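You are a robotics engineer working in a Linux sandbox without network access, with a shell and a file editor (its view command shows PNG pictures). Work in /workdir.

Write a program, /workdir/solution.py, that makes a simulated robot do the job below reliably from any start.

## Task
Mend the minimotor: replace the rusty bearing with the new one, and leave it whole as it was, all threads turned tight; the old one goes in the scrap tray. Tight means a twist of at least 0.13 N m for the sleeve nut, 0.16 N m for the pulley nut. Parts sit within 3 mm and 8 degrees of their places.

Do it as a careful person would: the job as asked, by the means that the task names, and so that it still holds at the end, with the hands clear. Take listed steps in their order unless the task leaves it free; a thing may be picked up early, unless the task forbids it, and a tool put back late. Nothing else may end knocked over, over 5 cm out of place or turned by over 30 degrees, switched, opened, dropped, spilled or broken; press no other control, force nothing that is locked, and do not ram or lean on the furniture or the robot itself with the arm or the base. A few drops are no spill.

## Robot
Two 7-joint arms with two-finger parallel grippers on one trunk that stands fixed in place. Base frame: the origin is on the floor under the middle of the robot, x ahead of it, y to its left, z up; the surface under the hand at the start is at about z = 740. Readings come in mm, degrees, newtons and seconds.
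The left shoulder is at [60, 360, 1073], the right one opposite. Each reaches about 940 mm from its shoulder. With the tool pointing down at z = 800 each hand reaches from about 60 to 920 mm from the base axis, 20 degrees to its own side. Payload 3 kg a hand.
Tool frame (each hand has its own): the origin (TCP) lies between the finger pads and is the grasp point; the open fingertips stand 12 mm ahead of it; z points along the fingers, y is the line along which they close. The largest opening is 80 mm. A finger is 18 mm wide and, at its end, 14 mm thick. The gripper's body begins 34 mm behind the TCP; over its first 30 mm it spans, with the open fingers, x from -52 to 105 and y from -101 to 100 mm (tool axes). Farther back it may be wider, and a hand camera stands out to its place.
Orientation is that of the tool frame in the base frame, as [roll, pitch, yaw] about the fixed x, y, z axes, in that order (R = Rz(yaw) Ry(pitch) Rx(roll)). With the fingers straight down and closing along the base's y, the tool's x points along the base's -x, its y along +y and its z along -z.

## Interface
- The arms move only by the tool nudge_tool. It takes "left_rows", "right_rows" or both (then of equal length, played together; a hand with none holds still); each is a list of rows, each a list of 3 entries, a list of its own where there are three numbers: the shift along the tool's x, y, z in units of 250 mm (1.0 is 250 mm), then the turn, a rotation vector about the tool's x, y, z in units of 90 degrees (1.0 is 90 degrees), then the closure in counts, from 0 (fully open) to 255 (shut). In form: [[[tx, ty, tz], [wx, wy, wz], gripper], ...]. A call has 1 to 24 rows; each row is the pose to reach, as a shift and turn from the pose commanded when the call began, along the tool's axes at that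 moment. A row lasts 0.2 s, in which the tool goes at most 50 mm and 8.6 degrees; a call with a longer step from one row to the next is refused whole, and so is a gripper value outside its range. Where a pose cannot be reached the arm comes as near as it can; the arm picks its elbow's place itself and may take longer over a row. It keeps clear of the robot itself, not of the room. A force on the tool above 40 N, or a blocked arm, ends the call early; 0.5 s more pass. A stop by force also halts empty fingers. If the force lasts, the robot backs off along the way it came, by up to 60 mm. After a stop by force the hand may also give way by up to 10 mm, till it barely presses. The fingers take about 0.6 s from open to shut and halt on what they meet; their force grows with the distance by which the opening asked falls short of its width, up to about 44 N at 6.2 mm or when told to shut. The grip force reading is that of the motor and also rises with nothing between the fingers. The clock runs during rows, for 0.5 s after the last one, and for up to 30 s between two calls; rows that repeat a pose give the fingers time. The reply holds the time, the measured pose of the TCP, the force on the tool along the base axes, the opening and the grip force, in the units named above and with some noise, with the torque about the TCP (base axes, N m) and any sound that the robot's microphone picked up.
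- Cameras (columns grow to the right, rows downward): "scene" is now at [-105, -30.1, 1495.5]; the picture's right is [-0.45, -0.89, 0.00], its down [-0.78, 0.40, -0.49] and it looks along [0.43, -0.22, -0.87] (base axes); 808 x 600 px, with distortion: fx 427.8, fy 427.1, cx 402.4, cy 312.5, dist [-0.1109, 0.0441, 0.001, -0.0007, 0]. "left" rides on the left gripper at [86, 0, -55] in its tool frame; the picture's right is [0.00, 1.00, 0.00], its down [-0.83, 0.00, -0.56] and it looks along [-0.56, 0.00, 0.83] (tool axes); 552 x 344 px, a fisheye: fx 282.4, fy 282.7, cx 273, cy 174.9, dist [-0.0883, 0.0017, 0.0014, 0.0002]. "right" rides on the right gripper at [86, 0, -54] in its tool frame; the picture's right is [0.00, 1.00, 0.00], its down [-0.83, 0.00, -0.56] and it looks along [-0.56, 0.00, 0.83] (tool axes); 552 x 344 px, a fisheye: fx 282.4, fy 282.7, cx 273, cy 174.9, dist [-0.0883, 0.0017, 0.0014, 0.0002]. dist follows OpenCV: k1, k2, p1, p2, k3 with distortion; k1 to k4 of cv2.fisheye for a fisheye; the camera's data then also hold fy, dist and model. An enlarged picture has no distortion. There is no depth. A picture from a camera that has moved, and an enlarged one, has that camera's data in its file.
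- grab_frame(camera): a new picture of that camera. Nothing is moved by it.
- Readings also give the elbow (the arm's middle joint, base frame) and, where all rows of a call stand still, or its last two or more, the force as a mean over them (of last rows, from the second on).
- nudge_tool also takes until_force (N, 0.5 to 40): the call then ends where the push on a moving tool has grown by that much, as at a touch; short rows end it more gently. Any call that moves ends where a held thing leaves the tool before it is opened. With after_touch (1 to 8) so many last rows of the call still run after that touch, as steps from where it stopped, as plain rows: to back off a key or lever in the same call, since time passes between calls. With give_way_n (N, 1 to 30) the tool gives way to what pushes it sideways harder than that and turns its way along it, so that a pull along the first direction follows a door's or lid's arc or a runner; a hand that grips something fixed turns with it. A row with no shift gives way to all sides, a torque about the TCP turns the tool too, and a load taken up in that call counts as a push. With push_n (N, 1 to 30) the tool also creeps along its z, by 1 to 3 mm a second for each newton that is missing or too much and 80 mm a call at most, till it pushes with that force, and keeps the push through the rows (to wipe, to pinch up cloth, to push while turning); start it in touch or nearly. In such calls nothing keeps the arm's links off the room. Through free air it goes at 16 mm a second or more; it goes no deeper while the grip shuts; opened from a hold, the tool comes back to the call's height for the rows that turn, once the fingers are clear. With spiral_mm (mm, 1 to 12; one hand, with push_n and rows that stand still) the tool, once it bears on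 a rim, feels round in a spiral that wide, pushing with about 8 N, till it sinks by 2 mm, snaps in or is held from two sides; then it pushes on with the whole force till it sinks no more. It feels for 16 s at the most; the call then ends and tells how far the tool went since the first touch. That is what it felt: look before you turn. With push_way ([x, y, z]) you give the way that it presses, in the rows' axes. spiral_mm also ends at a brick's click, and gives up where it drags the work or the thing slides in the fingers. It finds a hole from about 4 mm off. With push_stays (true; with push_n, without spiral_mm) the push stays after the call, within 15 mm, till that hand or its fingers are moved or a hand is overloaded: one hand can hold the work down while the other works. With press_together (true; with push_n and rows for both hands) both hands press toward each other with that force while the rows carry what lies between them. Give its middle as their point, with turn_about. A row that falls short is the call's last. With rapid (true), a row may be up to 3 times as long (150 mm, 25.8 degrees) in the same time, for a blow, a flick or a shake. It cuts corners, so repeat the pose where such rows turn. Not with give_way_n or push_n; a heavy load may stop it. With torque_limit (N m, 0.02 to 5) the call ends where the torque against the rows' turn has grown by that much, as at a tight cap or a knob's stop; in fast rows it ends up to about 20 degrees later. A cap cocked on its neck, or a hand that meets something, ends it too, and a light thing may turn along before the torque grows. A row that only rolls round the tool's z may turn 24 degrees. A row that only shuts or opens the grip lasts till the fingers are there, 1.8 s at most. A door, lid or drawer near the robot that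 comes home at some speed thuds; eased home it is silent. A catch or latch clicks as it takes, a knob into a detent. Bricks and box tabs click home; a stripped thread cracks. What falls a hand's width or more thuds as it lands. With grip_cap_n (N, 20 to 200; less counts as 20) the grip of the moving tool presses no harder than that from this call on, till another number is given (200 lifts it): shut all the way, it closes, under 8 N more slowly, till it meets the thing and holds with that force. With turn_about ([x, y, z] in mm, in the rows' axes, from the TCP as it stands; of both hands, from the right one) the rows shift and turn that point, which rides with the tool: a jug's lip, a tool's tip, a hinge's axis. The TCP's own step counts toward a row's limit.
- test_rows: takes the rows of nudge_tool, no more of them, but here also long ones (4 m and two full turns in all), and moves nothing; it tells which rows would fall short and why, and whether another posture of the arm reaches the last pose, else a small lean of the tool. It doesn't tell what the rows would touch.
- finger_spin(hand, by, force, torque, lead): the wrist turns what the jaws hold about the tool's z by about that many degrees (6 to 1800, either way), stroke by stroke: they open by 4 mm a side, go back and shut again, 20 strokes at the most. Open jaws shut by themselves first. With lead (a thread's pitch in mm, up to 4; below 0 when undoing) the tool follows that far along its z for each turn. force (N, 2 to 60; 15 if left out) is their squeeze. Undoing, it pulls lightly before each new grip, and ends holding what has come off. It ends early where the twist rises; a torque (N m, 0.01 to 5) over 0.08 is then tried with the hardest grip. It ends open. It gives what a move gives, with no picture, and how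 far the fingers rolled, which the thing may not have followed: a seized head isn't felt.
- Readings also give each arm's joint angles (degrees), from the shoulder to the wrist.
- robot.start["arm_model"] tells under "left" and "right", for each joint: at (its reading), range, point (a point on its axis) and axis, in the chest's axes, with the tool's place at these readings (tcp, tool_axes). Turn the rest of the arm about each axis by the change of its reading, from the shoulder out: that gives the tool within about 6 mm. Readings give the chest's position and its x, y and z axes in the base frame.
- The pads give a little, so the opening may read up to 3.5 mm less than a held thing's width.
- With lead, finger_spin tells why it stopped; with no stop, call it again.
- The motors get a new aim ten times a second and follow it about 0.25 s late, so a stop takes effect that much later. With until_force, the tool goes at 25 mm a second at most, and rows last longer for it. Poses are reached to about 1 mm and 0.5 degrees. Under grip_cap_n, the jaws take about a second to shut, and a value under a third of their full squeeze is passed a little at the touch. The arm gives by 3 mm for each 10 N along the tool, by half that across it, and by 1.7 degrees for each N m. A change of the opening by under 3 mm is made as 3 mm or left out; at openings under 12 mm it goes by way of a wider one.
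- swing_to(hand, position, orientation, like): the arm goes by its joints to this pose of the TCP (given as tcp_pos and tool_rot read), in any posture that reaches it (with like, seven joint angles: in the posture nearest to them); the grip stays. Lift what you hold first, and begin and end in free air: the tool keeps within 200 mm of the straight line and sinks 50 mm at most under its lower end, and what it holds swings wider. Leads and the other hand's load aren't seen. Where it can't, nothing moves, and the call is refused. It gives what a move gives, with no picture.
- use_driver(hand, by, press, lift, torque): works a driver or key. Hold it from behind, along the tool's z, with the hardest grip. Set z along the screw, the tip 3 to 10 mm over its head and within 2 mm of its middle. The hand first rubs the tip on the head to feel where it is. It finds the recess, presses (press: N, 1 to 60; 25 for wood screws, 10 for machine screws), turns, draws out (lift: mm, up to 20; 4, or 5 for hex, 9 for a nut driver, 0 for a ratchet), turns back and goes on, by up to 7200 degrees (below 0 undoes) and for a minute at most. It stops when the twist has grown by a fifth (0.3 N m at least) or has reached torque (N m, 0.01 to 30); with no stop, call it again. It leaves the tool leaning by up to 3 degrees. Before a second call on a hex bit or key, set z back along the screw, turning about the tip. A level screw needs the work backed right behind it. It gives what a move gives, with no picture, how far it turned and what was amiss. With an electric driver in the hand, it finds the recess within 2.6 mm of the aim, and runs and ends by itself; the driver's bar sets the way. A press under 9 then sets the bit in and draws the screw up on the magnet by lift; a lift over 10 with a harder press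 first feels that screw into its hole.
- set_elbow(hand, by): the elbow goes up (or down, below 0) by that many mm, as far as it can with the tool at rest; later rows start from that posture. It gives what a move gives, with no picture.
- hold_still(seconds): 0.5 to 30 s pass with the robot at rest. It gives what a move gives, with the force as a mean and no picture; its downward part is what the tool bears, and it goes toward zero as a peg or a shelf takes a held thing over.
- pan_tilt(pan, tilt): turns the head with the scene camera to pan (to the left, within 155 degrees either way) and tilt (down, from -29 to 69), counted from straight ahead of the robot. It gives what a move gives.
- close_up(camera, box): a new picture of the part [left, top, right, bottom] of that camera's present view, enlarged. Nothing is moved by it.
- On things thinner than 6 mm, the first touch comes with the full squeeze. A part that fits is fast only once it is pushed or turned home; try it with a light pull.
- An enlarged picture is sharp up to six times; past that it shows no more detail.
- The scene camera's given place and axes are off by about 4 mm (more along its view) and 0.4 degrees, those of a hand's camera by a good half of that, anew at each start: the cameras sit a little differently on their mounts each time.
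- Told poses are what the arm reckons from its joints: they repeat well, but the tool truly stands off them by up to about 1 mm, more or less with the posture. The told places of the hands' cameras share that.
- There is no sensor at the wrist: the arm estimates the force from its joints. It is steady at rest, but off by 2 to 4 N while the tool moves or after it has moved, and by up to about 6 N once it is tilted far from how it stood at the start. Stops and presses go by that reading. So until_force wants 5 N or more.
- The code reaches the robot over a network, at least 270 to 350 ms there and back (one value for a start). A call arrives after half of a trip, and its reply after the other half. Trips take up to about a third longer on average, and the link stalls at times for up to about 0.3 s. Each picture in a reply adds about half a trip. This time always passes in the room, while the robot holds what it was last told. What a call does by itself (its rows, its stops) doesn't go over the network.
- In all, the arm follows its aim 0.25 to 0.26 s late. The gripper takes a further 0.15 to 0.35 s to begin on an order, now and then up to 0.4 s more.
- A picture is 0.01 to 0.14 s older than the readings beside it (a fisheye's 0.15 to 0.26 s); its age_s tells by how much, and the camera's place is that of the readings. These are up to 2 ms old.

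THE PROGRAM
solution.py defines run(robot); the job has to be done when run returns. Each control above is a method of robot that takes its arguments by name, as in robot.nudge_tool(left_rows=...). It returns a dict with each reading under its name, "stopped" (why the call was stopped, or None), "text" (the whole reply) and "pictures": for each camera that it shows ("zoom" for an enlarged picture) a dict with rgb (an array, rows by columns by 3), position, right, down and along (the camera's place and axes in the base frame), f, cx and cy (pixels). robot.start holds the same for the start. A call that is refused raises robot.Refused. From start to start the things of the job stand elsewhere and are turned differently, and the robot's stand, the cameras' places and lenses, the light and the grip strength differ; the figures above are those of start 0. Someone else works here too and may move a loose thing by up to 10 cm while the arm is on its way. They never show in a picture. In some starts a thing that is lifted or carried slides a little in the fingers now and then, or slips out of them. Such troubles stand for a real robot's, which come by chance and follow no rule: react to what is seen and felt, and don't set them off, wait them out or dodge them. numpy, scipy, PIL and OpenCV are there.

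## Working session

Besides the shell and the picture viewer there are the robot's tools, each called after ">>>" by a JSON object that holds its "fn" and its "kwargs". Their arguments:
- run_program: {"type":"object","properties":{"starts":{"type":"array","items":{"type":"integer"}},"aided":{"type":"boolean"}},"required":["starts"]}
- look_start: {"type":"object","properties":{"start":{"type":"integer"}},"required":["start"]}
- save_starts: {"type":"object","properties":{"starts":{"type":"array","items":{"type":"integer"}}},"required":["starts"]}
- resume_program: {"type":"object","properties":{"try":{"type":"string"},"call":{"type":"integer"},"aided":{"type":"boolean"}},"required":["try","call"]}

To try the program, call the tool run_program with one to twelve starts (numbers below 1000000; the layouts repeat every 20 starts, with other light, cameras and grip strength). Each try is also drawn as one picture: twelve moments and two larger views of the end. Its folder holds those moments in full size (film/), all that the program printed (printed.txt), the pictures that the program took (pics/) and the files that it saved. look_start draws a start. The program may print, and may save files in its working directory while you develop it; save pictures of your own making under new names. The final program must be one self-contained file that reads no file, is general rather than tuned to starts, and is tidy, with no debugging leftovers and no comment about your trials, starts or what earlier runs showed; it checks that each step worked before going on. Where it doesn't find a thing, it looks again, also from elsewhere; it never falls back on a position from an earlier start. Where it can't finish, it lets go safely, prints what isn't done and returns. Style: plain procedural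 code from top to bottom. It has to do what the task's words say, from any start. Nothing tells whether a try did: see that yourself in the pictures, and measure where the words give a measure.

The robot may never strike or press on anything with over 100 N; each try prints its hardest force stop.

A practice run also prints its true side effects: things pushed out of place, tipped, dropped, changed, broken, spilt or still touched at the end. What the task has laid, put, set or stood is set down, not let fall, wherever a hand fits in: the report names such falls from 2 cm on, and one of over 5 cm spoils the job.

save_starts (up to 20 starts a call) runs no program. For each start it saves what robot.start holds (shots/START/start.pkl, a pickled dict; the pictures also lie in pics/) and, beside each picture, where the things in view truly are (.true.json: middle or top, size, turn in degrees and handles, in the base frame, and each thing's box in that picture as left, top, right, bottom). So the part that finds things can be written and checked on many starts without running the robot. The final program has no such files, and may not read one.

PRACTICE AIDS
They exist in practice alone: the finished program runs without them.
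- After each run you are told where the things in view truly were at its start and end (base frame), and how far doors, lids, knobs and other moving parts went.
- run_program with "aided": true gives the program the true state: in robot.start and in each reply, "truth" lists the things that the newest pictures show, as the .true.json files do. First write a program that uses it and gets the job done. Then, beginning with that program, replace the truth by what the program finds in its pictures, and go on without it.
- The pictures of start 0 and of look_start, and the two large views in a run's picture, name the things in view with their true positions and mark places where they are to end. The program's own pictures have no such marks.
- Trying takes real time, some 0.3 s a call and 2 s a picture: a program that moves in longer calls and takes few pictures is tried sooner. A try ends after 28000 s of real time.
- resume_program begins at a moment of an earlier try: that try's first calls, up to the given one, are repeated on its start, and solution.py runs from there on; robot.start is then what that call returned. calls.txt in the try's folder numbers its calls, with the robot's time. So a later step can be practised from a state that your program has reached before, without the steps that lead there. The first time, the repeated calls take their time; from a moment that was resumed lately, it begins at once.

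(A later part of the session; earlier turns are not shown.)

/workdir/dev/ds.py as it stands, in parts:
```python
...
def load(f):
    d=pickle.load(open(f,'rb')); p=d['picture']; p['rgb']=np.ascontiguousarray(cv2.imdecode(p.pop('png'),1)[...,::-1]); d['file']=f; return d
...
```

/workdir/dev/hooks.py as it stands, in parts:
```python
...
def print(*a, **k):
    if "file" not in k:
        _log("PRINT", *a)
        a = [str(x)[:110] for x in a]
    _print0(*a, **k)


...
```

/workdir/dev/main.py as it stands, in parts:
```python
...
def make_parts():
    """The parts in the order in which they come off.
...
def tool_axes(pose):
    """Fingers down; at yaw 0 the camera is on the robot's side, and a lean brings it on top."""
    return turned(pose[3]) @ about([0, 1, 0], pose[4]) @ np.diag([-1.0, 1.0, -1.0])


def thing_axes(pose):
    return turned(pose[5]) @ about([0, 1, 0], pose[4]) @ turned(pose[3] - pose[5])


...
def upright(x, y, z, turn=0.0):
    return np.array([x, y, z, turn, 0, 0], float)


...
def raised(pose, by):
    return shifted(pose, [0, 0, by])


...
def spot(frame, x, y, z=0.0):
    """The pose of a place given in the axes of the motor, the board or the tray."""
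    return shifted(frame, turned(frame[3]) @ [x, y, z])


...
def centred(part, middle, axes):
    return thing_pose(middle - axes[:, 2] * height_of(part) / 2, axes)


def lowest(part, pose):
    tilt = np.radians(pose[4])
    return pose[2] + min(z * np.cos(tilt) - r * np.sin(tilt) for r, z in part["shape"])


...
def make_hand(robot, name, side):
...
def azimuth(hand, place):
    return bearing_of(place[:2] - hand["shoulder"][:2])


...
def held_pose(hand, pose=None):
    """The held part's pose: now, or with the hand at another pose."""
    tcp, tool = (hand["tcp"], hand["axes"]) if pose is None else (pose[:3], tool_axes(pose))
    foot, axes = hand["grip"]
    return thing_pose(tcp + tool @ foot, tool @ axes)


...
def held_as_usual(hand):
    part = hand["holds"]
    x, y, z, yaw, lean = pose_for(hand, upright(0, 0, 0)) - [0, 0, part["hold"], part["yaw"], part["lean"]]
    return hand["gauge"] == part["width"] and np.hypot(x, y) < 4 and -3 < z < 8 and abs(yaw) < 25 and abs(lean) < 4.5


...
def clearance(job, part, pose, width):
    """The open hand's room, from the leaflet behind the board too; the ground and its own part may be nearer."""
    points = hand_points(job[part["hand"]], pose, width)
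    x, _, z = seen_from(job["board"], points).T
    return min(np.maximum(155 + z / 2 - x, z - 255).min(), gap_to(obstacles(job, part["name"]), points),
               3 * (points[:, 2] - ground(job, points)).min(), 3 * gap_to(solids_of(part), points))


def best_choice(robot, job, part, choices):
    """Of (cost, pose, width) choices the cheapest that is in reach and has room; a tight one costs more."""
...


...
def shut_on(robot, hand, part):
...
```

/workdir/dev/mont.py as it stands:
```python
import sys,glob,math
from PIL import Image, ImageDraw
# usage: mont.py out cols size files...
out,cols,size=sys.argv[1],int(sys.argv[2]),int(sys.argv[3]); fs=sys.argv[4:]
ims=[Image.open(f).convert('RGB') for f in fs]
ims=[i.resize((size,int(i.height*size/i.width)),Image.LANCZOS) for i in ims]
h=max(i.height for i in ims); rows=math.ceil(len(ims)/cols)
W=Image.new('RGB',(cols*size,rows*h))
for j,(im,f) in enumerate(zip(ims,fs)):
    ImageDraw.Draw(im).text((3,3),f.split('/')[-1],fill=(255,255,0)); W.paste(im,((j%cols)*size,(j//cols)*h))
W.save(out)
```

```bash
        return 0
    doubts = [any(is_blue(p, pose) for p in pictures) != ("blue" in part)]
    if part["shape"] is PULLEY:
        doubts.append(any(mark_turn(p, pose) is not None for p in pictures) != (pose[4] < 90))
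    return met * 0.7 ** sum(doubts)


def sightings(robot, job, part, point):
    """What may be the part in the patch round a point, each seen from two sides, as (pose, credit)."""
    first = view_from_above(robot, job, part, point, 0, 75 + size_of(part))
    if first is None:
        return
    places = [[fit_freely([first], part, pose) for pose in poses]
              for poses in scan(first, part, np.linalg.norm(point - first["position"]))]
    for fits in sorted(places, key=lambda fits: -best_fit(fits)[1]):
        pose, met = best_fit(fits)
        if met < MANY_EDGES:
            return
        second = view_from_above(robot, job, part, middle_of(part, pose), 28, size_of(part) + 25)
        if second is None:
            continue
        both = []
        for pose, _ in fits:
            ray = middle_of(part, pose) - first["position"]
            depths = np.arange(-0.12, 0.12, 0.001)[:, None] * ray
            for place in best_places(second, outline(second, plain(part), pose), [pose], depths):
                found = fit_freely([first, second], part, place)
                both.append((found[0], credit(job, part, [first, second], *found)))
        pose, met = best_fit(both)
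        pose = centred(part, middle_of(part, pose), np.eye(3)) if pose[4] < 5 else pose
        yield with_turn(first, part, with_turn(second, part, pose)), met


def search(robot, job, part):
    """Look for a part that may lie anyhow: under the hand, then patch by patch, the nearest first."""
    hand, board = job[part["hand"]], job["board"]
    here = at_height(hand["tcp"], BOARD_TOP)
    patches = [spot(board, x, y)[:3] for x in (-210, -70, 70, 190) for y in range(-350, 351, 140)]
    patches += [spot(board, 0, 0, z)[:3] for z in (125, 150, 175)] + [here] * bool(apart(here, board) > 70)
    part["at"], best = None, (None, FEW_EDGES)
    for point in sorted(patches, key=lambda point: apart(point, here)):
        for sighting in sightings(robot, job, part, point):
            best = best_fit([best, sighting])
            if best[1] > MANY_EDGES:
                return best[0]
    if best[0] is None:
        raise Trouble(f"the {part['name']} isn't to be found")
    return best[0]


# ---------------------------------------------------------------- taking a part

def home_of(job, part):
    return spot(job[part["hand"]]["motor"], *part["home"])


def is_home(job, part):
    """Whether a part is in its place on the motor, or somewhere on its thread."""
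    at, home = part["at"], home_of(job, part)
    return apart(at, home) < 3 and at[4] < 5 and -3 < at[2] - home[2] < part["thread"] + 2.5


def grip_choices(job, part):
    """Ways to grip a part as it lies: as usual, or so that it can be stood up as far as may be, or else anyhow."""
    at, choices = part["at"], []
    first = part["yaw"] + (at if "key" in part else job["board"])[3]
    for step in YAW_STEPS:
        yaw, cost = first + step, abs(step) / 30
        ahead, aside, up = thing_axes(at)[:, 2] @ turned(yaw)
        tilt, askew = bearing_of([up, ahead]), np.degrees(np.arcsin(min(abs(aside), 1)))
        if askew < 20:
            off_key = abs(wrapped(step, part.get("key", 15))) > 20
            pose = np.r_[on_axis(at, part["hold"]), yaw, part["lean"] + tilt]
            choices.append((cost + askew / 2 + 20 * off_key, pose, part["width"]))
        for lean in (-32, -24, -12, 0, 20, 35, 44, 50):
            if askew < 20:
                height, width = part["waist"]
                to_stand = wrapped(lean - tilt - 10)
                effort = 30 + askew / 2 + abs(to_stand) / 5 + max(0, abs(to_stand) - 45)
            elif askew > 78:
                height, width, effort = height_of(part) / 2, height_of(part) - 1, 300 + abs(lean) / 10 - askew
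            else:
                continue
            point = on_axis(at, height)
            point[2] = max(point[2], lowest(part, at) + 17)
            choices += [(cost + effort + 3 * abs(off), np.r_[point + turned(yaw)[:, 0] * off, yaw, lean], width)
                        for off in (0, -5, 5)]
    return [(cost + 40 * sum(np.abs(pose - missed).max() < 10 for missed in part["missed"]), pose, width)
            for cost, pose, width in choices if -45 < pose[4] < 65]


def choose_grip(robot, job, part):
    """The hand's pose for gripping a part, and the width that the jaws will read."""
    if is_home(job, part):
        yaw = part["yaw"] + home_of(job, part)[3]
        return np.r_[on_axis(part["at"], part["hold"]), yaw, part["lean"]], part["width"]
    _, pose, width = best_choice(robot, job, part, grip_choices(job, part))
    if pose is None:
        raise Trouble(f"there is no room for the hand at the {part['name']}")
    return pose, width


def go_over(robot, job, part):
    """Bring the open hand over a part, looking for it as need be; returns the pose for gripping it."""
    hand, searched = job[part["hand"]], None
    for _ in range(4):
        if part["at"] is None:
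            part["at"] = search(robot, job, part)
        pose, hand["gauge"] = choose_grip(robot, job, part)
        open_jaws(robot, hand)
        travel(robot, hand, raised(pose, 35))
        found = sight(robot, hand, part, part["at"])
        if found is not None:
            pose, part["at"] = shifted(pose, found[:3] - part["at"][:3]), found
            return pose
        if searched is not None and apart(searched, part["at"]) < 2:
            return pose
        searched, part["at"] = part["at"], None
    raise Trouble(f"the {part['name']} isn't where it is seen from afar")


def shut_on(robot, hand, part):
    """Grip a part; the jaws bring it to their middle and square to them."""
    set_jaws(robot, hand, 0)
    if not grips(hand):
        raise Lost(f"the fingers missed the {part['name']}")
    hand["holds"] = part
    axes, middle, across = thing_axes(part["at"]), middle_of(part, part["at"]), hand["axes"][:, 1]
    askew = axes[:, 2] @ across
    squared = across * np.sign(askew) if abs(askew) > 0.7 else axes[:, 2] - askew * across
    note_grip(hand, centred(part, middle + across * ((hand["tcp"] - middle) @ across),
                            about(np.cross(axes[:, 2], squared), np.degrees(1)) @ axes))


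def lift(robot, hand, by, step, force):
    """Lift the held part gently; if it jams, lower it again."""
    start = pose_of(hand)
    if slide(robot, hand, raised(start, by), step, until_force=force):
        slide(robot, hand, start, 2, until_force=8)
        raise Lost(f"the {hand['holds']['name']} jams on its way up")


def take(robot, job, part):
    """Grip a part, unscrewing it if it is on its thread, and lift it clear."""
    hand = job[part["hand"]]
    pose = go_over(robot, job, part)
    part["missed"].append(pose)
    move(robot, hand, raised(pose, 25), 10)
    slide(robot, hand, pose, 3, until_force=8)
    if hand["tcp"][2] > pose[2] + 1.5:
        raise Lost(f"the fingers met something at the {part['name']}")
    if "pitch" in part and is_home(job, part):
        unscrew(robot, job, part)
    else:
        shut_on(robot, hand, part)
        lift(robot, hand, 6, 2, 30)
    on_motor = middle_of(part, part["at"])[2] > BOARD_TOP + BODY_TOP
    lift(robot, hand, max(8, on_motor * (BOARD_TOP + part["mouth"] + 2 - held_pose(hand)[2])), 5, 15)
    part["missed"].pop()
    part["at"] = None


# ---------------------------------------------------------------- threads

def roll(robot, hand, moves, pitch=0.0, step=24, **options):
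    """Turn the wrist by (angle, shut) moves; above 0 undoes, and shut jaws follow the pitch."""
    rows, angle, rise, jaws = [], 0.0, 0.0, hand["opening"]
    for by, shut in moves:
        count, opening = int(np.ceil(abs(by) / step)), 0 if shut else hand["gauge"] + PLAY
        for change in [0] * (opening != jaws) + [by / max(count, 1)] * count:
            angle += change
            rise += change * pitch / 360 * shut
            rows.append((np.array([0, 0, -rise]), np.array([0, 0, -angle]), opening))
        jaws = opening
    return play(robot, hand, rows, **options)["stopped"]


def strokes(robot, hand, part, count, way):
    """So many strokes, each with a turn back of the open hand; way 1 undoes, -1 does up."""
    stroke = [(way * part["stroke"], True), (-way * part["stroke"], False)]
    in_a_call = 24 // (part["stroke"] // 12 + 2)
    for done in range(0, count, in_a_call):
        if roll(robot, hand, stroke * min(in_a_call, count - done), part["pitch"]):
            raise Trouble(f"the hand was stopped while turning the {part['name']}")


def strokes_for(part, length):
    return int(length / part["pitch"] * 360 / part["stroke"])


def unscrew(robot, job, part):
    """Turn a nut off its thread; ends holding it, a little lifted."""
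    hand, top = job[part["hand"]], home_of(job, part)[2] + part["thread"]
    count = strokes_for(part, top - part["at"][2]) + 1 if part["at"][2] < top - 1 else 0
    part["at"] = at_height(part["at"], top)
    pose = np.r_[on_axis(part["at"], part["hold"]), pose_of(hand)[3], 0]
    for _ in range(8):
        if count:
            roll(robot, hand, [(-part["stroke"], False)])
            strokes(robot, hand, part, count, 1)
            roll(robot, hand, [(part["stroke"], False)])
        move(robot, hand, pose, 3)
        shut_on(robot, hand, part)
        if not slide(robot, hand, raised(pose, 7), 1.5, until_force=6):
            return
        open_jaws(robot, hand)
        move(robot, hand, pose, 3)
        count = 360 // part["stroke"] + 1
    raise Trouble(f"the {part['name']} doesn't come off its thread")


def screw_on(robot, job, part):
    """Run a nut that is held on its thread's start down, and turn it till the twist stops the wrist thrice."""
    hand = job[part["hand"]]
    hand["holds"] = None
    yaw, count = pose_of(hand)[3], strokes_for(part, part["thread"]) - 1
    strokes(robot, hand, part, 1, -1)
    move(robot, hand, np.r_[on_axis(part["at"], part["hold"] - 0.5), yaw, 0], 3)
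    strokes(robot, hand, part, count - 1, -1)
    part["at"] = at_height(part["at"], home_of(job, part)[2])
    pose = np.r_[on_axis(part["at"], part["hold"]), yaw, 0]
    to_go, signs = part["turn"] - count * part["stroke"], 0
    for _ in range(20):
        move(robot, hand, pose, 3)
        set_jaws(robot, hand, 0)
        if to_go > 0:
            roll(robot, hand, [(-min(to_go + 5, part["stroke"]), True)], part["pitch"], 15)
            to_go -= part["stroke"]
        elif roll(robot, hand, [(-48, True)], 0, 8, torque_limit=part["tight"] + 0.04):
            signs += 1
            roll(robot, hand, [(-12, True)], 0, 4)
        else:
            signs = max(0, signs - 1)
        roll(robot, hand, [(yaw - pose_of(hand)[3], False)])
        if signs == 3:
            return
    raise Trouble(f"the {part['name']} doesn't get tight")


# ---------------------------------------------------------------- putting a part down

def let_go(robot, hand):
    open_jaws(robot, hand)
    move(robot, hand, raised(pose_of(hand), 35), 12)


def check_place(robot, job, part, place, tolerance):
    """See that a part stands where it was put."""
    found = sight(robot, job[part["hand"]], part, place)
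    part["at"] = found = search(robot, job, part) if found is None else found
    if np.linalg.norm(found[:3] - place[:3]) > tolerance or found[4] > 5:
        raise Lost(f"the {part['name']} doesn't stand where it was put")


def landing(robot, job, part, place):
    """The hand's pose for setting the held part down, as upright and as low as there is room for, and its cost."""
    hand, choices = job[part["hand"]], []
    *_, first, standing = pose_for(hand, place)
    for lean in [standing] * bool(-42 < standing < 62) + list(range(-42, 63, 4)):
        pose = np.array([0, 0, 0, 0, lean], float)
        held = held_pose(hand, pose)
        drop = max(0, lowest(part, held) + 2 - hand_points(hand, pose, hand["gauge"])[:, 2].min())
        offset = np.r_[middle_of(part, held)[:2], lowest(part, held) - drop]
        choices += [(held[4] + 2 * drop + abs(step) / 30, np.r_[place[:3] - turned(first + step) @ offset,
                                                                 first + step, lean], hand["gauge"])
                    for step in YAW_STEPS if drop < 15]
    return best_choice(robot, job, part, choices)[1]


def set_down(robot, job, part, place):
    """Lower the held part till it rests and let go; tells whether the place took it."""
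    hand = job[part["hand"]]
    for height in (16, 4):
        pose = landing(robot, job, part, place)
        if pose is None:
            return False
        travel(robot, hand, raised(pose, height))
        if height == 16:
            measure_grip(robot, hand)
    slide(robot, hand, raised(pose, -1.5), 1, until_force=6)
    if hand["tcp"][2] > pose[2] + 2.5:
        return False
    held = held_pose(hand)
    let_go(robot, hand)
    if held[4] < 20:
        check_place(robot, job, part, upright(*middle_of(part, held)[:2], place[2], held[3]), 12)
    return True


def free_places(job, part, usual):
    """Places on the hand's half of the board: the part's own if it is held as usual, then the roomiest."""
    board, side, solids = job["board"], job[part["hand"]]["side"], obstacles(job, part["name"])
    reach = int(BOARD_SIZE[0] / 2 - radius_of(part)) - 15
    places = [spot(board, x, y * side) for x in range(-reach, reach - 10, 25) for y in range(110, 290, 25)]
    places.sort(key=lambda place: -gap_to(solids, raised(place, 5)[None, :3]))
    if usual and "park" in part:
        places.insert(0, spot(board, *part["park"]))
    return [place for place in places if ground(job, place[:3]) == BOARD_TOP
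            and gap_to(solids, raised(place, 5)[None, :3]) > radius_of(part) + 8]


def park(robot, job, part):
    """Set the held part down where it can be taken with the usual grip; tells whether it came by that grip."""
    usual = held_as_usual(job[part["hand"]])
    for place in free_places(job, part, usual):
        there = dict(part, at=place)
        grips_there = [choice for choice in grip_choices(job, there) if choice[0] < 15]
        if best_choice(robot, job, there, grips_there)[0] < 20 and set_down(robot, job, part, place):
            return usual and part["at"] is not None
    raise Trouble(f"there is no free place for the {part['name']}")


def scrap(robot, job, part):
    """Set the rusty bearing down in the tray; tells whether it stands there."""
    hand = job[part["hand"]]
    for _ in range(5):
        tray = job["tray"]
        place = spot(tray, 0, 0, TRAY_FLOOR)
        pose = landing(robot, job, part, place)
        if pose is None:
            raise Trouble("there is no room for the hand at the tray")
        travel(robot, hand, raised(pose, 45))
        seen = find_tray(look_wide(robot, hand), tray, 220)
        job["tray"] = survey(robot)[1] if seen is None else seen
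        if seen is not None and apart(seen, tray) < 8:
            return set_down(robot, job, part, place) and part["at"] is not None
    raise Trouble("the tray isn't to be made out")


# ---------------------------------------------------------------- putting a part back

def seat(robot, hand, place, mouth):
    """Lower the held part onto its stud or the shaft, feeling round where it catches; tells if it is down."""
    move(robot, hand, pose_for(hand, at_height(place, mouth + 4)), 10)
    slide(robot, hand, pose_for(hand, raised(place, -4)), 2, until_force=6)
    for _ in range(2):
        if held_pose(hand)[2] > place[2] + 2.2:
            play(robot, hand, still(hand, 3), push_n=8, spiral_mm=3, push_way=(-hand["axes"][2]).tolist())
    return held_pose(hand)[2] <= place[2] + 2.2


def press_home(robot, hand):
    """Push the bearing along the shaft, harder each time, till it snaps in."""
    for force in (26, 31, 36):
        start = pose_of(hand)
        reply = play(robot, hand, rows_for(hand, line_to(start, raised(start, -23), 1)), until_force=force)
        if "snap" in reply["text"] or "click" in reply["text"]:
            return
    raise Trouble("the new bearing doesn't snap home")


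def fit(robot, job, part):
    """Put the held part in its place on the motor and make it fast; tells whether its grip allowed that."""
    hand, on_stud, shield_on = job[part["hand"]], part["home"][1] != 0, part["home"][2] > 110
    if not held_as_usual(hand):
        return False
    above = BOARD_TOP + (STUD_TOP if on_stud else SHAFT_TOP) + 16
    travel(robot, hand, pose_for(hand, at_height(home_of(job, part), above)))
    measure_grip(robot, hand)
    if shield_on:
        sight_motor(robot, hand, True)
    place, mouth = raised(home_of(job, part), part["thread"]), hand["motor"][2] + part["mouth"]
    if on_stud:
        place = sight_stud(robot, hand, place)
    for _ in range(4):
        if not held_as_usual(hand):
            return False
        travel(robot, hand, pose_for(hand, at_height(place, mouth + 16)))
        measure_grip(robot, hand)
        if seat(robot, hand, place, mouth):
            break
        lift(robot, hand, max(1, mouth + 5 - held_pose(hand)[2]), 5, 15)
    else:
        return False
    part["at"] = upright(*held_pose(hand)[:2], *place[2:4])
    if "pitch" in part:
        screw_on(robot, job, part)
    if "blue" in part:
        press_home(robot, hand)
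    let_go(robot, hand)
    check_place(robot, job, part, part["at"], 2.5)
    return True


# ---------------------------------------------------------------- the job

def handle(robot, job, part, deliver):
    """Take a part and deliver it; park it for a better grip if need be, and begin again if it gets away."""
    hand = job[part["hand"]]
    part["missed"] = []
    for _ in range(12):
        try:
            take(robot, job, part)
            if deliver(robot, job, part):
                return
            if hand["holds"]:
                park(robot, job, part)
        except Lost as trouble:
            print(f"{trouble}; trying again")
            part["at"] = None
            let_go(robot, hand)
    raise Trouble(f"the {part['name']} got away again and again")


def get_ready(robot, job):
    job["board"], job["tray"] = survey(robot)
    stand_by(robot, job, job["left"])
    calibrate(robot, job["right"], job["board"])
    stand_by(robot, job, job["right"])
    calibrate(robot, job["left"], at_height(job["right"]["motor"], BOARD_TOP))
    job["board"] = at_height(job["left"]["motor"], BOARD_TOP)
    for part in job["parts"].values():
        part["at"] = None if "blue" in part else home_of(job, part)


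def look_inside(robot, job, name):
    """Change hands and measure the open motor from above."""
    hand = job[name]
    stand_by(robot, job, job["left" if name == "right" else "right"])
    for yaw in (60, 20, -30):
        travel(robot, hand, np.r_[hand["motor"][:2], TRAVEL - 20, yaw * hand["side"], LEAN])
        if sight_motor(robot, hand, False):
            return
    raise Trouble("the bearing and the studs aren't to be made out")


def plan(robot, job):
    """The job as (what, how) steps."""
    parts = job["parts"]
    outer = [part for part in parts.values() if "park" in part]
    steps = [("find the motor", lambda: get_ready(robot, job))]
    steps += [(f"take off the {p['name']}", lambda p=p: handle(robot, job, p, park)) for p in outer]
    steps += [("look at the rusty bearing", lambda: look_inside(robot, job, "right")),
              ("scrap the rusty bearing", lambda: handle(robot, job, parts["rusty bearing"], scrap)),
              ("press on the new bearing", lambda: handle(robot, job, parts["new bearing"], fit)),
              ("look at the new bearing", lambda: look_inside(robot, job, "left"))]
    steps += [(f"put back the {p['name']}", lambda p=p: handle(robot, job, p, fit)) for p in reversed(outer)]
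    return steps


def withdraw(robot, job):
    """Lower whatever is still held till it rests, let go, and take the hands away."""
    for hand in (job["left"], job["right"]):
        try:
            if hand["holds"]:
                down, hand["holds"] = BOARD_TOP - BOARD_THICKNESS - lowest(hand["holds"], held_pose(hand)), None
                slide(robot, hand, raised(pose_of(hand), down), 3, until_force=6)
            if hand["opening"] == 0:
                open_jaws(robot, hand)
            if "board" in job:
                stand_by(robot, job, hand)
        except (Trouble, robot.Refused) as trouble:
            print(f"The {hand['name']} hand stays where it is: {trouble}")


def run(robot):
    job = dict(parts=make_parts(), left=make_hand(robot, "left", 1), right=make_hand(robot, "right", -1))
    steps = plan(robot, job)
    for done, (what, step) in enumerate(steps):
        try:
            step()
        except (Trouble, robot.Refused) as trouble:
            print(f"Stopped: {trouble}. Not done: {', '.join(what for what, _ in steps[done:])}.")
            break
    else:
        print("The minimotor has its new bearing and is whole again.")
    withdraw(robot, job)
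E
python3 - <<'E'
old=open('/workdir/dev/main_v2.py').read()
a=old.index('# ---------------------------------------------------------------- pictures'); b=old.index('# ---------------------------------------------------------------- fitting edge models')
open('/workdir/dev/main.py','w').write(open('/tmp/p1.py').read()+'\n\n'+old[a:b].rstrip()+'\n'+open('/tmp/p2.py').read())
E
cd dev; python3 -c "import main"; wc -l main.py; awk 'length>120' main.py; cat ik.py
```

```text
1309 main.py
import sys; sys.path.insert(0,'/workdir/dev')
from u import *
from scipy.optimize import least_squares
st=pickle.load(open('/workdir/shots/0/start.pkl','rb')); AM=st['arm_model']; CH=np.array(st['chest position'])
def fk(h,q):
    m=AM[h]; R=np.eye(3); t=np.zeros(3); pts=[]
    rs=Rot.from_rotvec(np.array(m['axis'])*(np.array(q)-m['at'])[:,None],degrees=True).as_matrix()
    for r,p in zip(rs,np.array(m['point'])):
        pts.append(R@p+t+CH)
        t=t+R@(p-r@p); R=R@r
    return R@np.array(m['tcp'])+t+CH, R@np.array(m['tool_axes']).T, pts
def ik(h,p,R,q0=None):
    m=AM[h]; lo,hi=np.array(m['range']).T+np.array([[4],[-4]])
    q0=np.array(m['at']) if q0 is None else q0
    def f(q):
        a,B,_=fk(h,q); return np.r_[a-p,5*Rot.from_matrix(R.T@B).as_rotvec(degrees=True),0.01*q[2],0.002*q[4]]
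    r=least_squares(f,np.clip(q0,lo+1e-3,hi-1e-3),bounds=(lo,hi),max_nfev=40); return r.x,np.linalg.norm(r.fun[:6])
def tilted(yaw,t):
    return down(yaw,0)@Rot.from_euler('y',t,degrees=True).as_matrix()
if __name__=='__main__':
    np.set_printoptions(precision=0, suppress=True, linewidth=200)
    print(np.round(tilted(0,42),2), np.round(down(0,42),2))
    for h,ps,yaws in (('left',[(455,-5,885),(555,195,885),(455,195,885),(555,-5,885),(485,160,790),(585,360,790)],range(-240,91,30)),('right',[(455,-5,870),(555,195,870),(455,195,870),(555,-5,870),(330,-200,772),(330,100,772),(560,-250,772),(600,100,772)],range(-90,241,30))):
        for p in ps:
            out=[]
            for yaw in yaws:
                q0=np.array(AM[h]['at']); az=np.degrees(np.arctan2(p[1]-AM[h]['point'][0][1],p[0]-60))
                q0[6]=(yaw-az) if h=='left' else -(yaw-az); q0[0]=-az if h=='left' else az
                q,e=ik(h,np.array(p,float),tilted(yaw,42),q0); m=AM[h]; lo,hi=np.array(m['range']).T
                out.append('%d:%s'%(yaw,'x' if e>1 else '%d(j%d)'%(min(np.minimum(q-lo,hi-q)),np.minimum(q-lo,hi-q).argmin()+1)))
            print(h,p,' '.join(out))
```

```bash
cd /workdir; cat > dev/fake.py <<'E'
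import sys,pickle,time; sys.path.insert(0,'/workdir/dev')
import numpy as np, main as M
np.set_printoptions(precision=1, suppress=True, linewidth=200)
class Robot:
    start=pickle.load(open('/workdir/shots/0/start.pkl','rb'))
    def test_rows(self,**k): return dict(text='ok')
def make(mx=505,my=95):
    r=Robot(); job=dict(parts=M.make_parts(),left=M.make_hand(r,'left',1),right=M.make_hand(r,'right',-1))
    b=M.upright(mx,my,757); job['board']=b; job['tray']=M.spot(b,-5,-255)
    for h in ('left','right'): job[h]['motor']=b.copy()
    for p in job['parts'].values(): p['at']=None if 'blue' in p else M.home_of(job,p)
    return r,job
def grab(job,part,pose,width):
    h=job[part['hand']]; h['tcp'],h['axes']=pose[:3].copy(),M.tool_axes(pose); h['aim']=h['tcp'],h['axes']; h['wrist']=(pose[3]-M.azimuth(h,pose))*h['side']
    h['gauge']=width; h['squeeze']=40; h['width']=width; h['opening']=0
    M.shut_on(None,h,part); part['at']=None; return h
E
python3 - <<'E'
import sys; sys.path.insert(0,'/workdir/dev')
from fake import *
r,job=make(); B=np.r_[job['board'][:3],0,0]
order=list(job['parts'].values())[:7]
def step(p):
    t=time.time(); pose,w=M.choose_grip(r,job,p); g=M.clearance(job,p,pose,w); h=grab(job,p,pose,w); us=M.held_as_usual(h)
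    if 'rusty' in p['name']: place=M.spot(job['tray'],0,0,4)
    else: place=M.free_places(job,p,us)[0]
    there=dict(p,at=place); c=M.best_choice(r,job,there,[c for c in M.grip_choices(job,there) if c[0]<15])
    l=M.landing(r,job,p,place); held=M.held_pose(h,l)
    print(f"{p['name']:17s} grip",pose-B,w,f"gap {g:.1f}",us,'land',l-B,f"gap {M.clearance(job,p,l,w):.1f} tilt {held[4]:.0f} drop {M.lowest(p,held)-place[2]:.1f} regrip cost {c[0]:.1f} t {time.time()-t:.1f}")
    h['holds']=None; p['at']=place; return held,place
for p in order: step(p)
print()
for p in order[:6][::-1]:
    pose,w=M.choose_grip(r,job,p); print(p['name'],pose-B,w,round(M.clearance(job,p,pose,w),1)); p['at']=M.home_of(job,p)
print()
def lay(p,x,y,tilt,head,z=0):
    at=M.centred(p,M.spot(job['board'],x,y)[:3],M.thing_axes([0,0,0,0,tilt,head])); return M.raised(at,757+z-M.lowest(p,at))
P=job['parts']
for n in list(P)[:3]: P[n]['at']=M.spot(job['board'],*P[n]['park'])
for n,x,y,tilt,head,z in [('left sleeve nut',-20,120,79,h,0) for h in (0,90,180,270)]+[('left sleeve nut',0,67,79,0,0),('left sleeve nut',0,73,79,90,0),('left sleeve nut',0,73,79,270,0),('left sleeve nut',-40,0,79,90,112),('left sleeve nut',40,0,0,90,112),('pulley nut',0,71,0,0,0),('pulley nut',40,140,180,0,0),('pulley nut',40,140,90,0,0),('pulley',40,140,180,0,0),('pulley',40,140,90,90,0),('pulley',0,85,0,90,0),('collar',40,140,90,0,0),('collar',70,70,0,0,0),('collar',93,0,0,0,0)]:
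    p=P[n]; old=p['at']; p['at']=lay(p,x,y,tilt,head,z); print((x,y,tilt,head),end=' ')
    try: step(p)
    except M.Trouble as e: print(e)
    p['at']=old
E
```

```text
pulley nut        grip [  0.   0. 181.  30.   0.] 26.7 gap 4.6 True land [100. 250.  14.  30.   0.] gap 6.0 tilt 0 drop 0.0 regrip cost 0.0 t 0.2
pulley            grip [  0.   0. 170.   0.   0.] 27.5 gap 5.7 True land [-35. 280.  28.   0.   0.] gap 48.0 tilt 0 drop 0.0 regrip cost 0.0 t 0.2
collar            grip [  0.    0.  147.5 -90.    0. ] 23 gap 2.5 True land [ 25.  240.   17.5 -90.    0. ] gap 11.4 tilt 0 drop 0.0 regrip cost 0.0 t 0.2
left sleeve nut   grip [  0.   45.  147.5 -30.    0. ] 18.7 gap 2.5 True land [-30.  205.   35.5 -30.    0. ] gap 18.3 tilt 0 drop 0.0 regrip cost 0.0 t 0.2
right sleeve nut  grip [  0.  -45.  147.5 -30.    0. ] 18.7 gap 2.5 True land [-35.  145.   35.5 -30.    0. ] gap 11.9 tilt 0 drop 0.0 regrip cost 0.0 t 0.2
end shield        grip [  0.    0.  129.5  60.   42. ] 49.6 gap -0.6 True land [ 55.  150.   31.5  60.   42. ] gap 7.9 tilt 0 drop 0.0 regrip cost 0.0 t 0.1
rusty bearing     grip [  0.   0. 125. -60.  42.] 39 gap -0.6 True land [  -5. -255.   21.    0.   42.] gap 6.2 tilt 0 drop 0.0 regrip cost 2.0 t 0.1

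end shield [ 55.  150.   31.5  60.   42. ] 49.6 7.7
right sleeve nut [-35.  145.   35.5 -30.    0. ] 18.7 11.9
left sleeve nut [-30.  205.   35.5 -30.    0. ] 18.7 14.4
collar [ 25.  240.   17.5 -90.    0. ] 23 11.4
pulley [-35. 280.  28.   0.   0.] 27.5 5.7
pulley nut [100. 250.  14.  30.   0.] 26.7 6.0

(-20, 120, 79, 0) left sleeve nut   grip [-20. 120.  17. -90.   0.] 31 gap 9.6 False land [ 91.4 134.6  17.8 -15.   10. ] gap 5.8 tilt 90 drop -0.0 regrip cost 1.0 t 1.2
(-20, 120, 79, 90) left sleeve nut   grip [-20.  130.8  17.  -90.  -24. ] 18.7 gap 7.1 False land [ 89.3 135.2  30.3 -15.   26. ] gap 9.6 tilt 29 drop 0.0 regrip cost 1.0 t 1.6
(-20, 120, 79, 180) left sleeve nut   grip [-30.8 120.   17.  -15.  -32. ] 18.7 gap 4.2 False land [ 91.3 134.6  30.2 -15.   26. ] gap 7.5 tilt 21 drop 0.0 regrip cost 1.0 t 1.6
(-20, 120, 79, 270) left sleeve nut   grip [-20.  109.2  17.  -90.  -12. ] 18.7 gap 10.2 False land [ 95.3 131.9  26.4 -30.  -38. ] gap 4.9 tilt 53 drop 0.0 regrip cost 1.0 t 0.7
(0, 67, 79, 0) there is no room for the hand at the left sleeve nut
(0, 73, 79, 90) left sleeve nut   grip [  0.   83.8  17.  -90.  -32. ] 18.7 gap 6.2 False land [ 91.1 134.7  30.5 -15.   26. ] gap 7.8 tilt 21 drop 0.0 regrip cost 1.0 t 1.5
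(0, 73, 79, 270) there is no room for the hand at the left sleeve nut
(-40, 0, 79, 90) left sleeve nut   grip [ -40.    0.  129. -180.    0.] 31 gap 5.0 False land [ 91.4 134.6  17.8 -15.   10. ] gap 5.8 tilt 90 drop -0.0 regrip cost 1.0 t 1.3
(40, 0, 0, 90) left sleeve nut   grip [ 40.    0.  147.5 -30.    0. ] 18.7 gap 5.5 True land [-30.  205.   35.5 -30.    0. ] gap 18.3 tilt 0 drop 0.0 regrip cost 0.0 t 0.2
(0, 71, 0, 0) there is no room for the hand at the pulley nut
(40, 140, 180, 0) pulley nut        grip [ 40. 140.  17. -45. -32.] 26.7 gap 6.2 False land [  84.7  162.5   16.6 -195.    50. ] gap 6.0 tilt 98 drop 0.6 regrip cost 0.0 t 0.6
(40, 140, 90, 0) pulley nut        grip [ 42.8 140.   17.    0.   35. ] 26.7 gap 4.2 False land [ 92.1 160.5  18.1 -15.  -34. ] gap 6.0 tilt 21 drop 5.1 regrip cost 0.0 t 0.4
(40, 140, 180, 0) pulley            grip [ 40. 140.  17. -45. -32.] 55 gap 6.2 False land [ 11.5 139.4  28.5  60.   62. ] gap 5.3 tilt 86 drop 0.0 regrip cost inf t 0.2
(40, 140, 90, 90) pulley            grip [ 40.  135.1  28.1  90.   50. ] 55 gap 14.0 False land [  8.4 135.6  16.9 -45.  -30. ] gap 6.0 tilt 10 drop 5.1 regrip cost inf t 0.4
(0, 85, 0, 90) pulley            grip [  0.  85.  17. -90. -32.] 55 gap 6.2 False land [  9. 135.  17. -75. -32.] gap 6.2 tilt 0 drop 0.0 regrip cost inf t 1.1
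(40, 140, 90, 0) collar            grip [ 42. 140.  17.   0.  35.] 23 gap 3.6 False land [ 18.  163.6  16.9 -90.  -30. ] gap 6.0 tilt 25 drop 2.5 regrip cost 0.0 t 0.4
(70, 70, 0, 0) collar            grip [  66.5   66.5   17.  -135.   -24. ] 23 gap 4.5 False land [ 18. 155.  17. -90. -24.] gap 7.1 tilt 0 drop 0.0 regrip cost 0.0 t 3.2
(93, 0, 0, 0) there is no room for the hand at the collar
```

```bash
cd /workdir; python3 - <<'E'
import json,glob,numpy as np,collections
R=collections.defaultdict(list)
for s in range(20):
    T={}
    for f in glob.glob(f'shots/{s}/**/*.true.json',recursive=True):
        d=json.load(open(f)); d=d if isinstance(d,list) else d.get('things',d)
        for x in d: T[x['name']]=x
    m=np.array(T['end shield']['centre']) if 'end shield' in T else None
    if m is None: continue
    for n,x in T.items():
        if 'centre' in x and 'size' in x and not any(k in n for k in ('nut','shield','pulley','collar','body','board')):
            c=np.array(x['centre'])-[m[0],m[1],757]; a=np.radians(x.get('yaw',0)); sx,sy,sz=x['size']
            ex=abs(np.cos(a))*sx/2+abs(np.sin(a))*sy/2; ey=abs(np.sin(a))*sx/2+abs(np.cos(a))*sy/2
            R[n].append([c[0]-ex,c[0]+ex,c[1]-ey,c[1]+ey,c[2]+sz/2])
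for n,v in R.items():
    v=np.array(v); print(f"{n:28s} n={len(v):2d} x {v[:,0].min():.0f}..{v[:,1].max():.0f} y {v[:,2].min():.0f}..{v[:,3].max():.0f} top {v[:,4].max():.0f}")
print(np.round(np.array(R['minimotor leaflet'])[:,[0,3]]).T)
E
```

```text
new bearing                  n=20 x -152..100 y -264..-47 top 12
minimotor leaflet            n=14 x 148..443 y -415..144 top 248
scrap tray                   n=12 x -65..122 y -305..-69 top 22
[[169. 180. 160. 169. 167. 198. 173. 170. 185. 175. 184. 161. 155. 148.]
 [ 23.  49.   9. 123. 103.  40. 128. 113. 144.  33.  31.  28.  96.  53.]]
```

```bash
cd /workdir; python3 dev/mont.py view/a.png 3 600 $(for s in 1 4 7 10 13 18; do ls shots/$s/pics/*scene.png 2>/dev/null || ls shots/$s/*scene.png; done)
```

```text
(no output)
```

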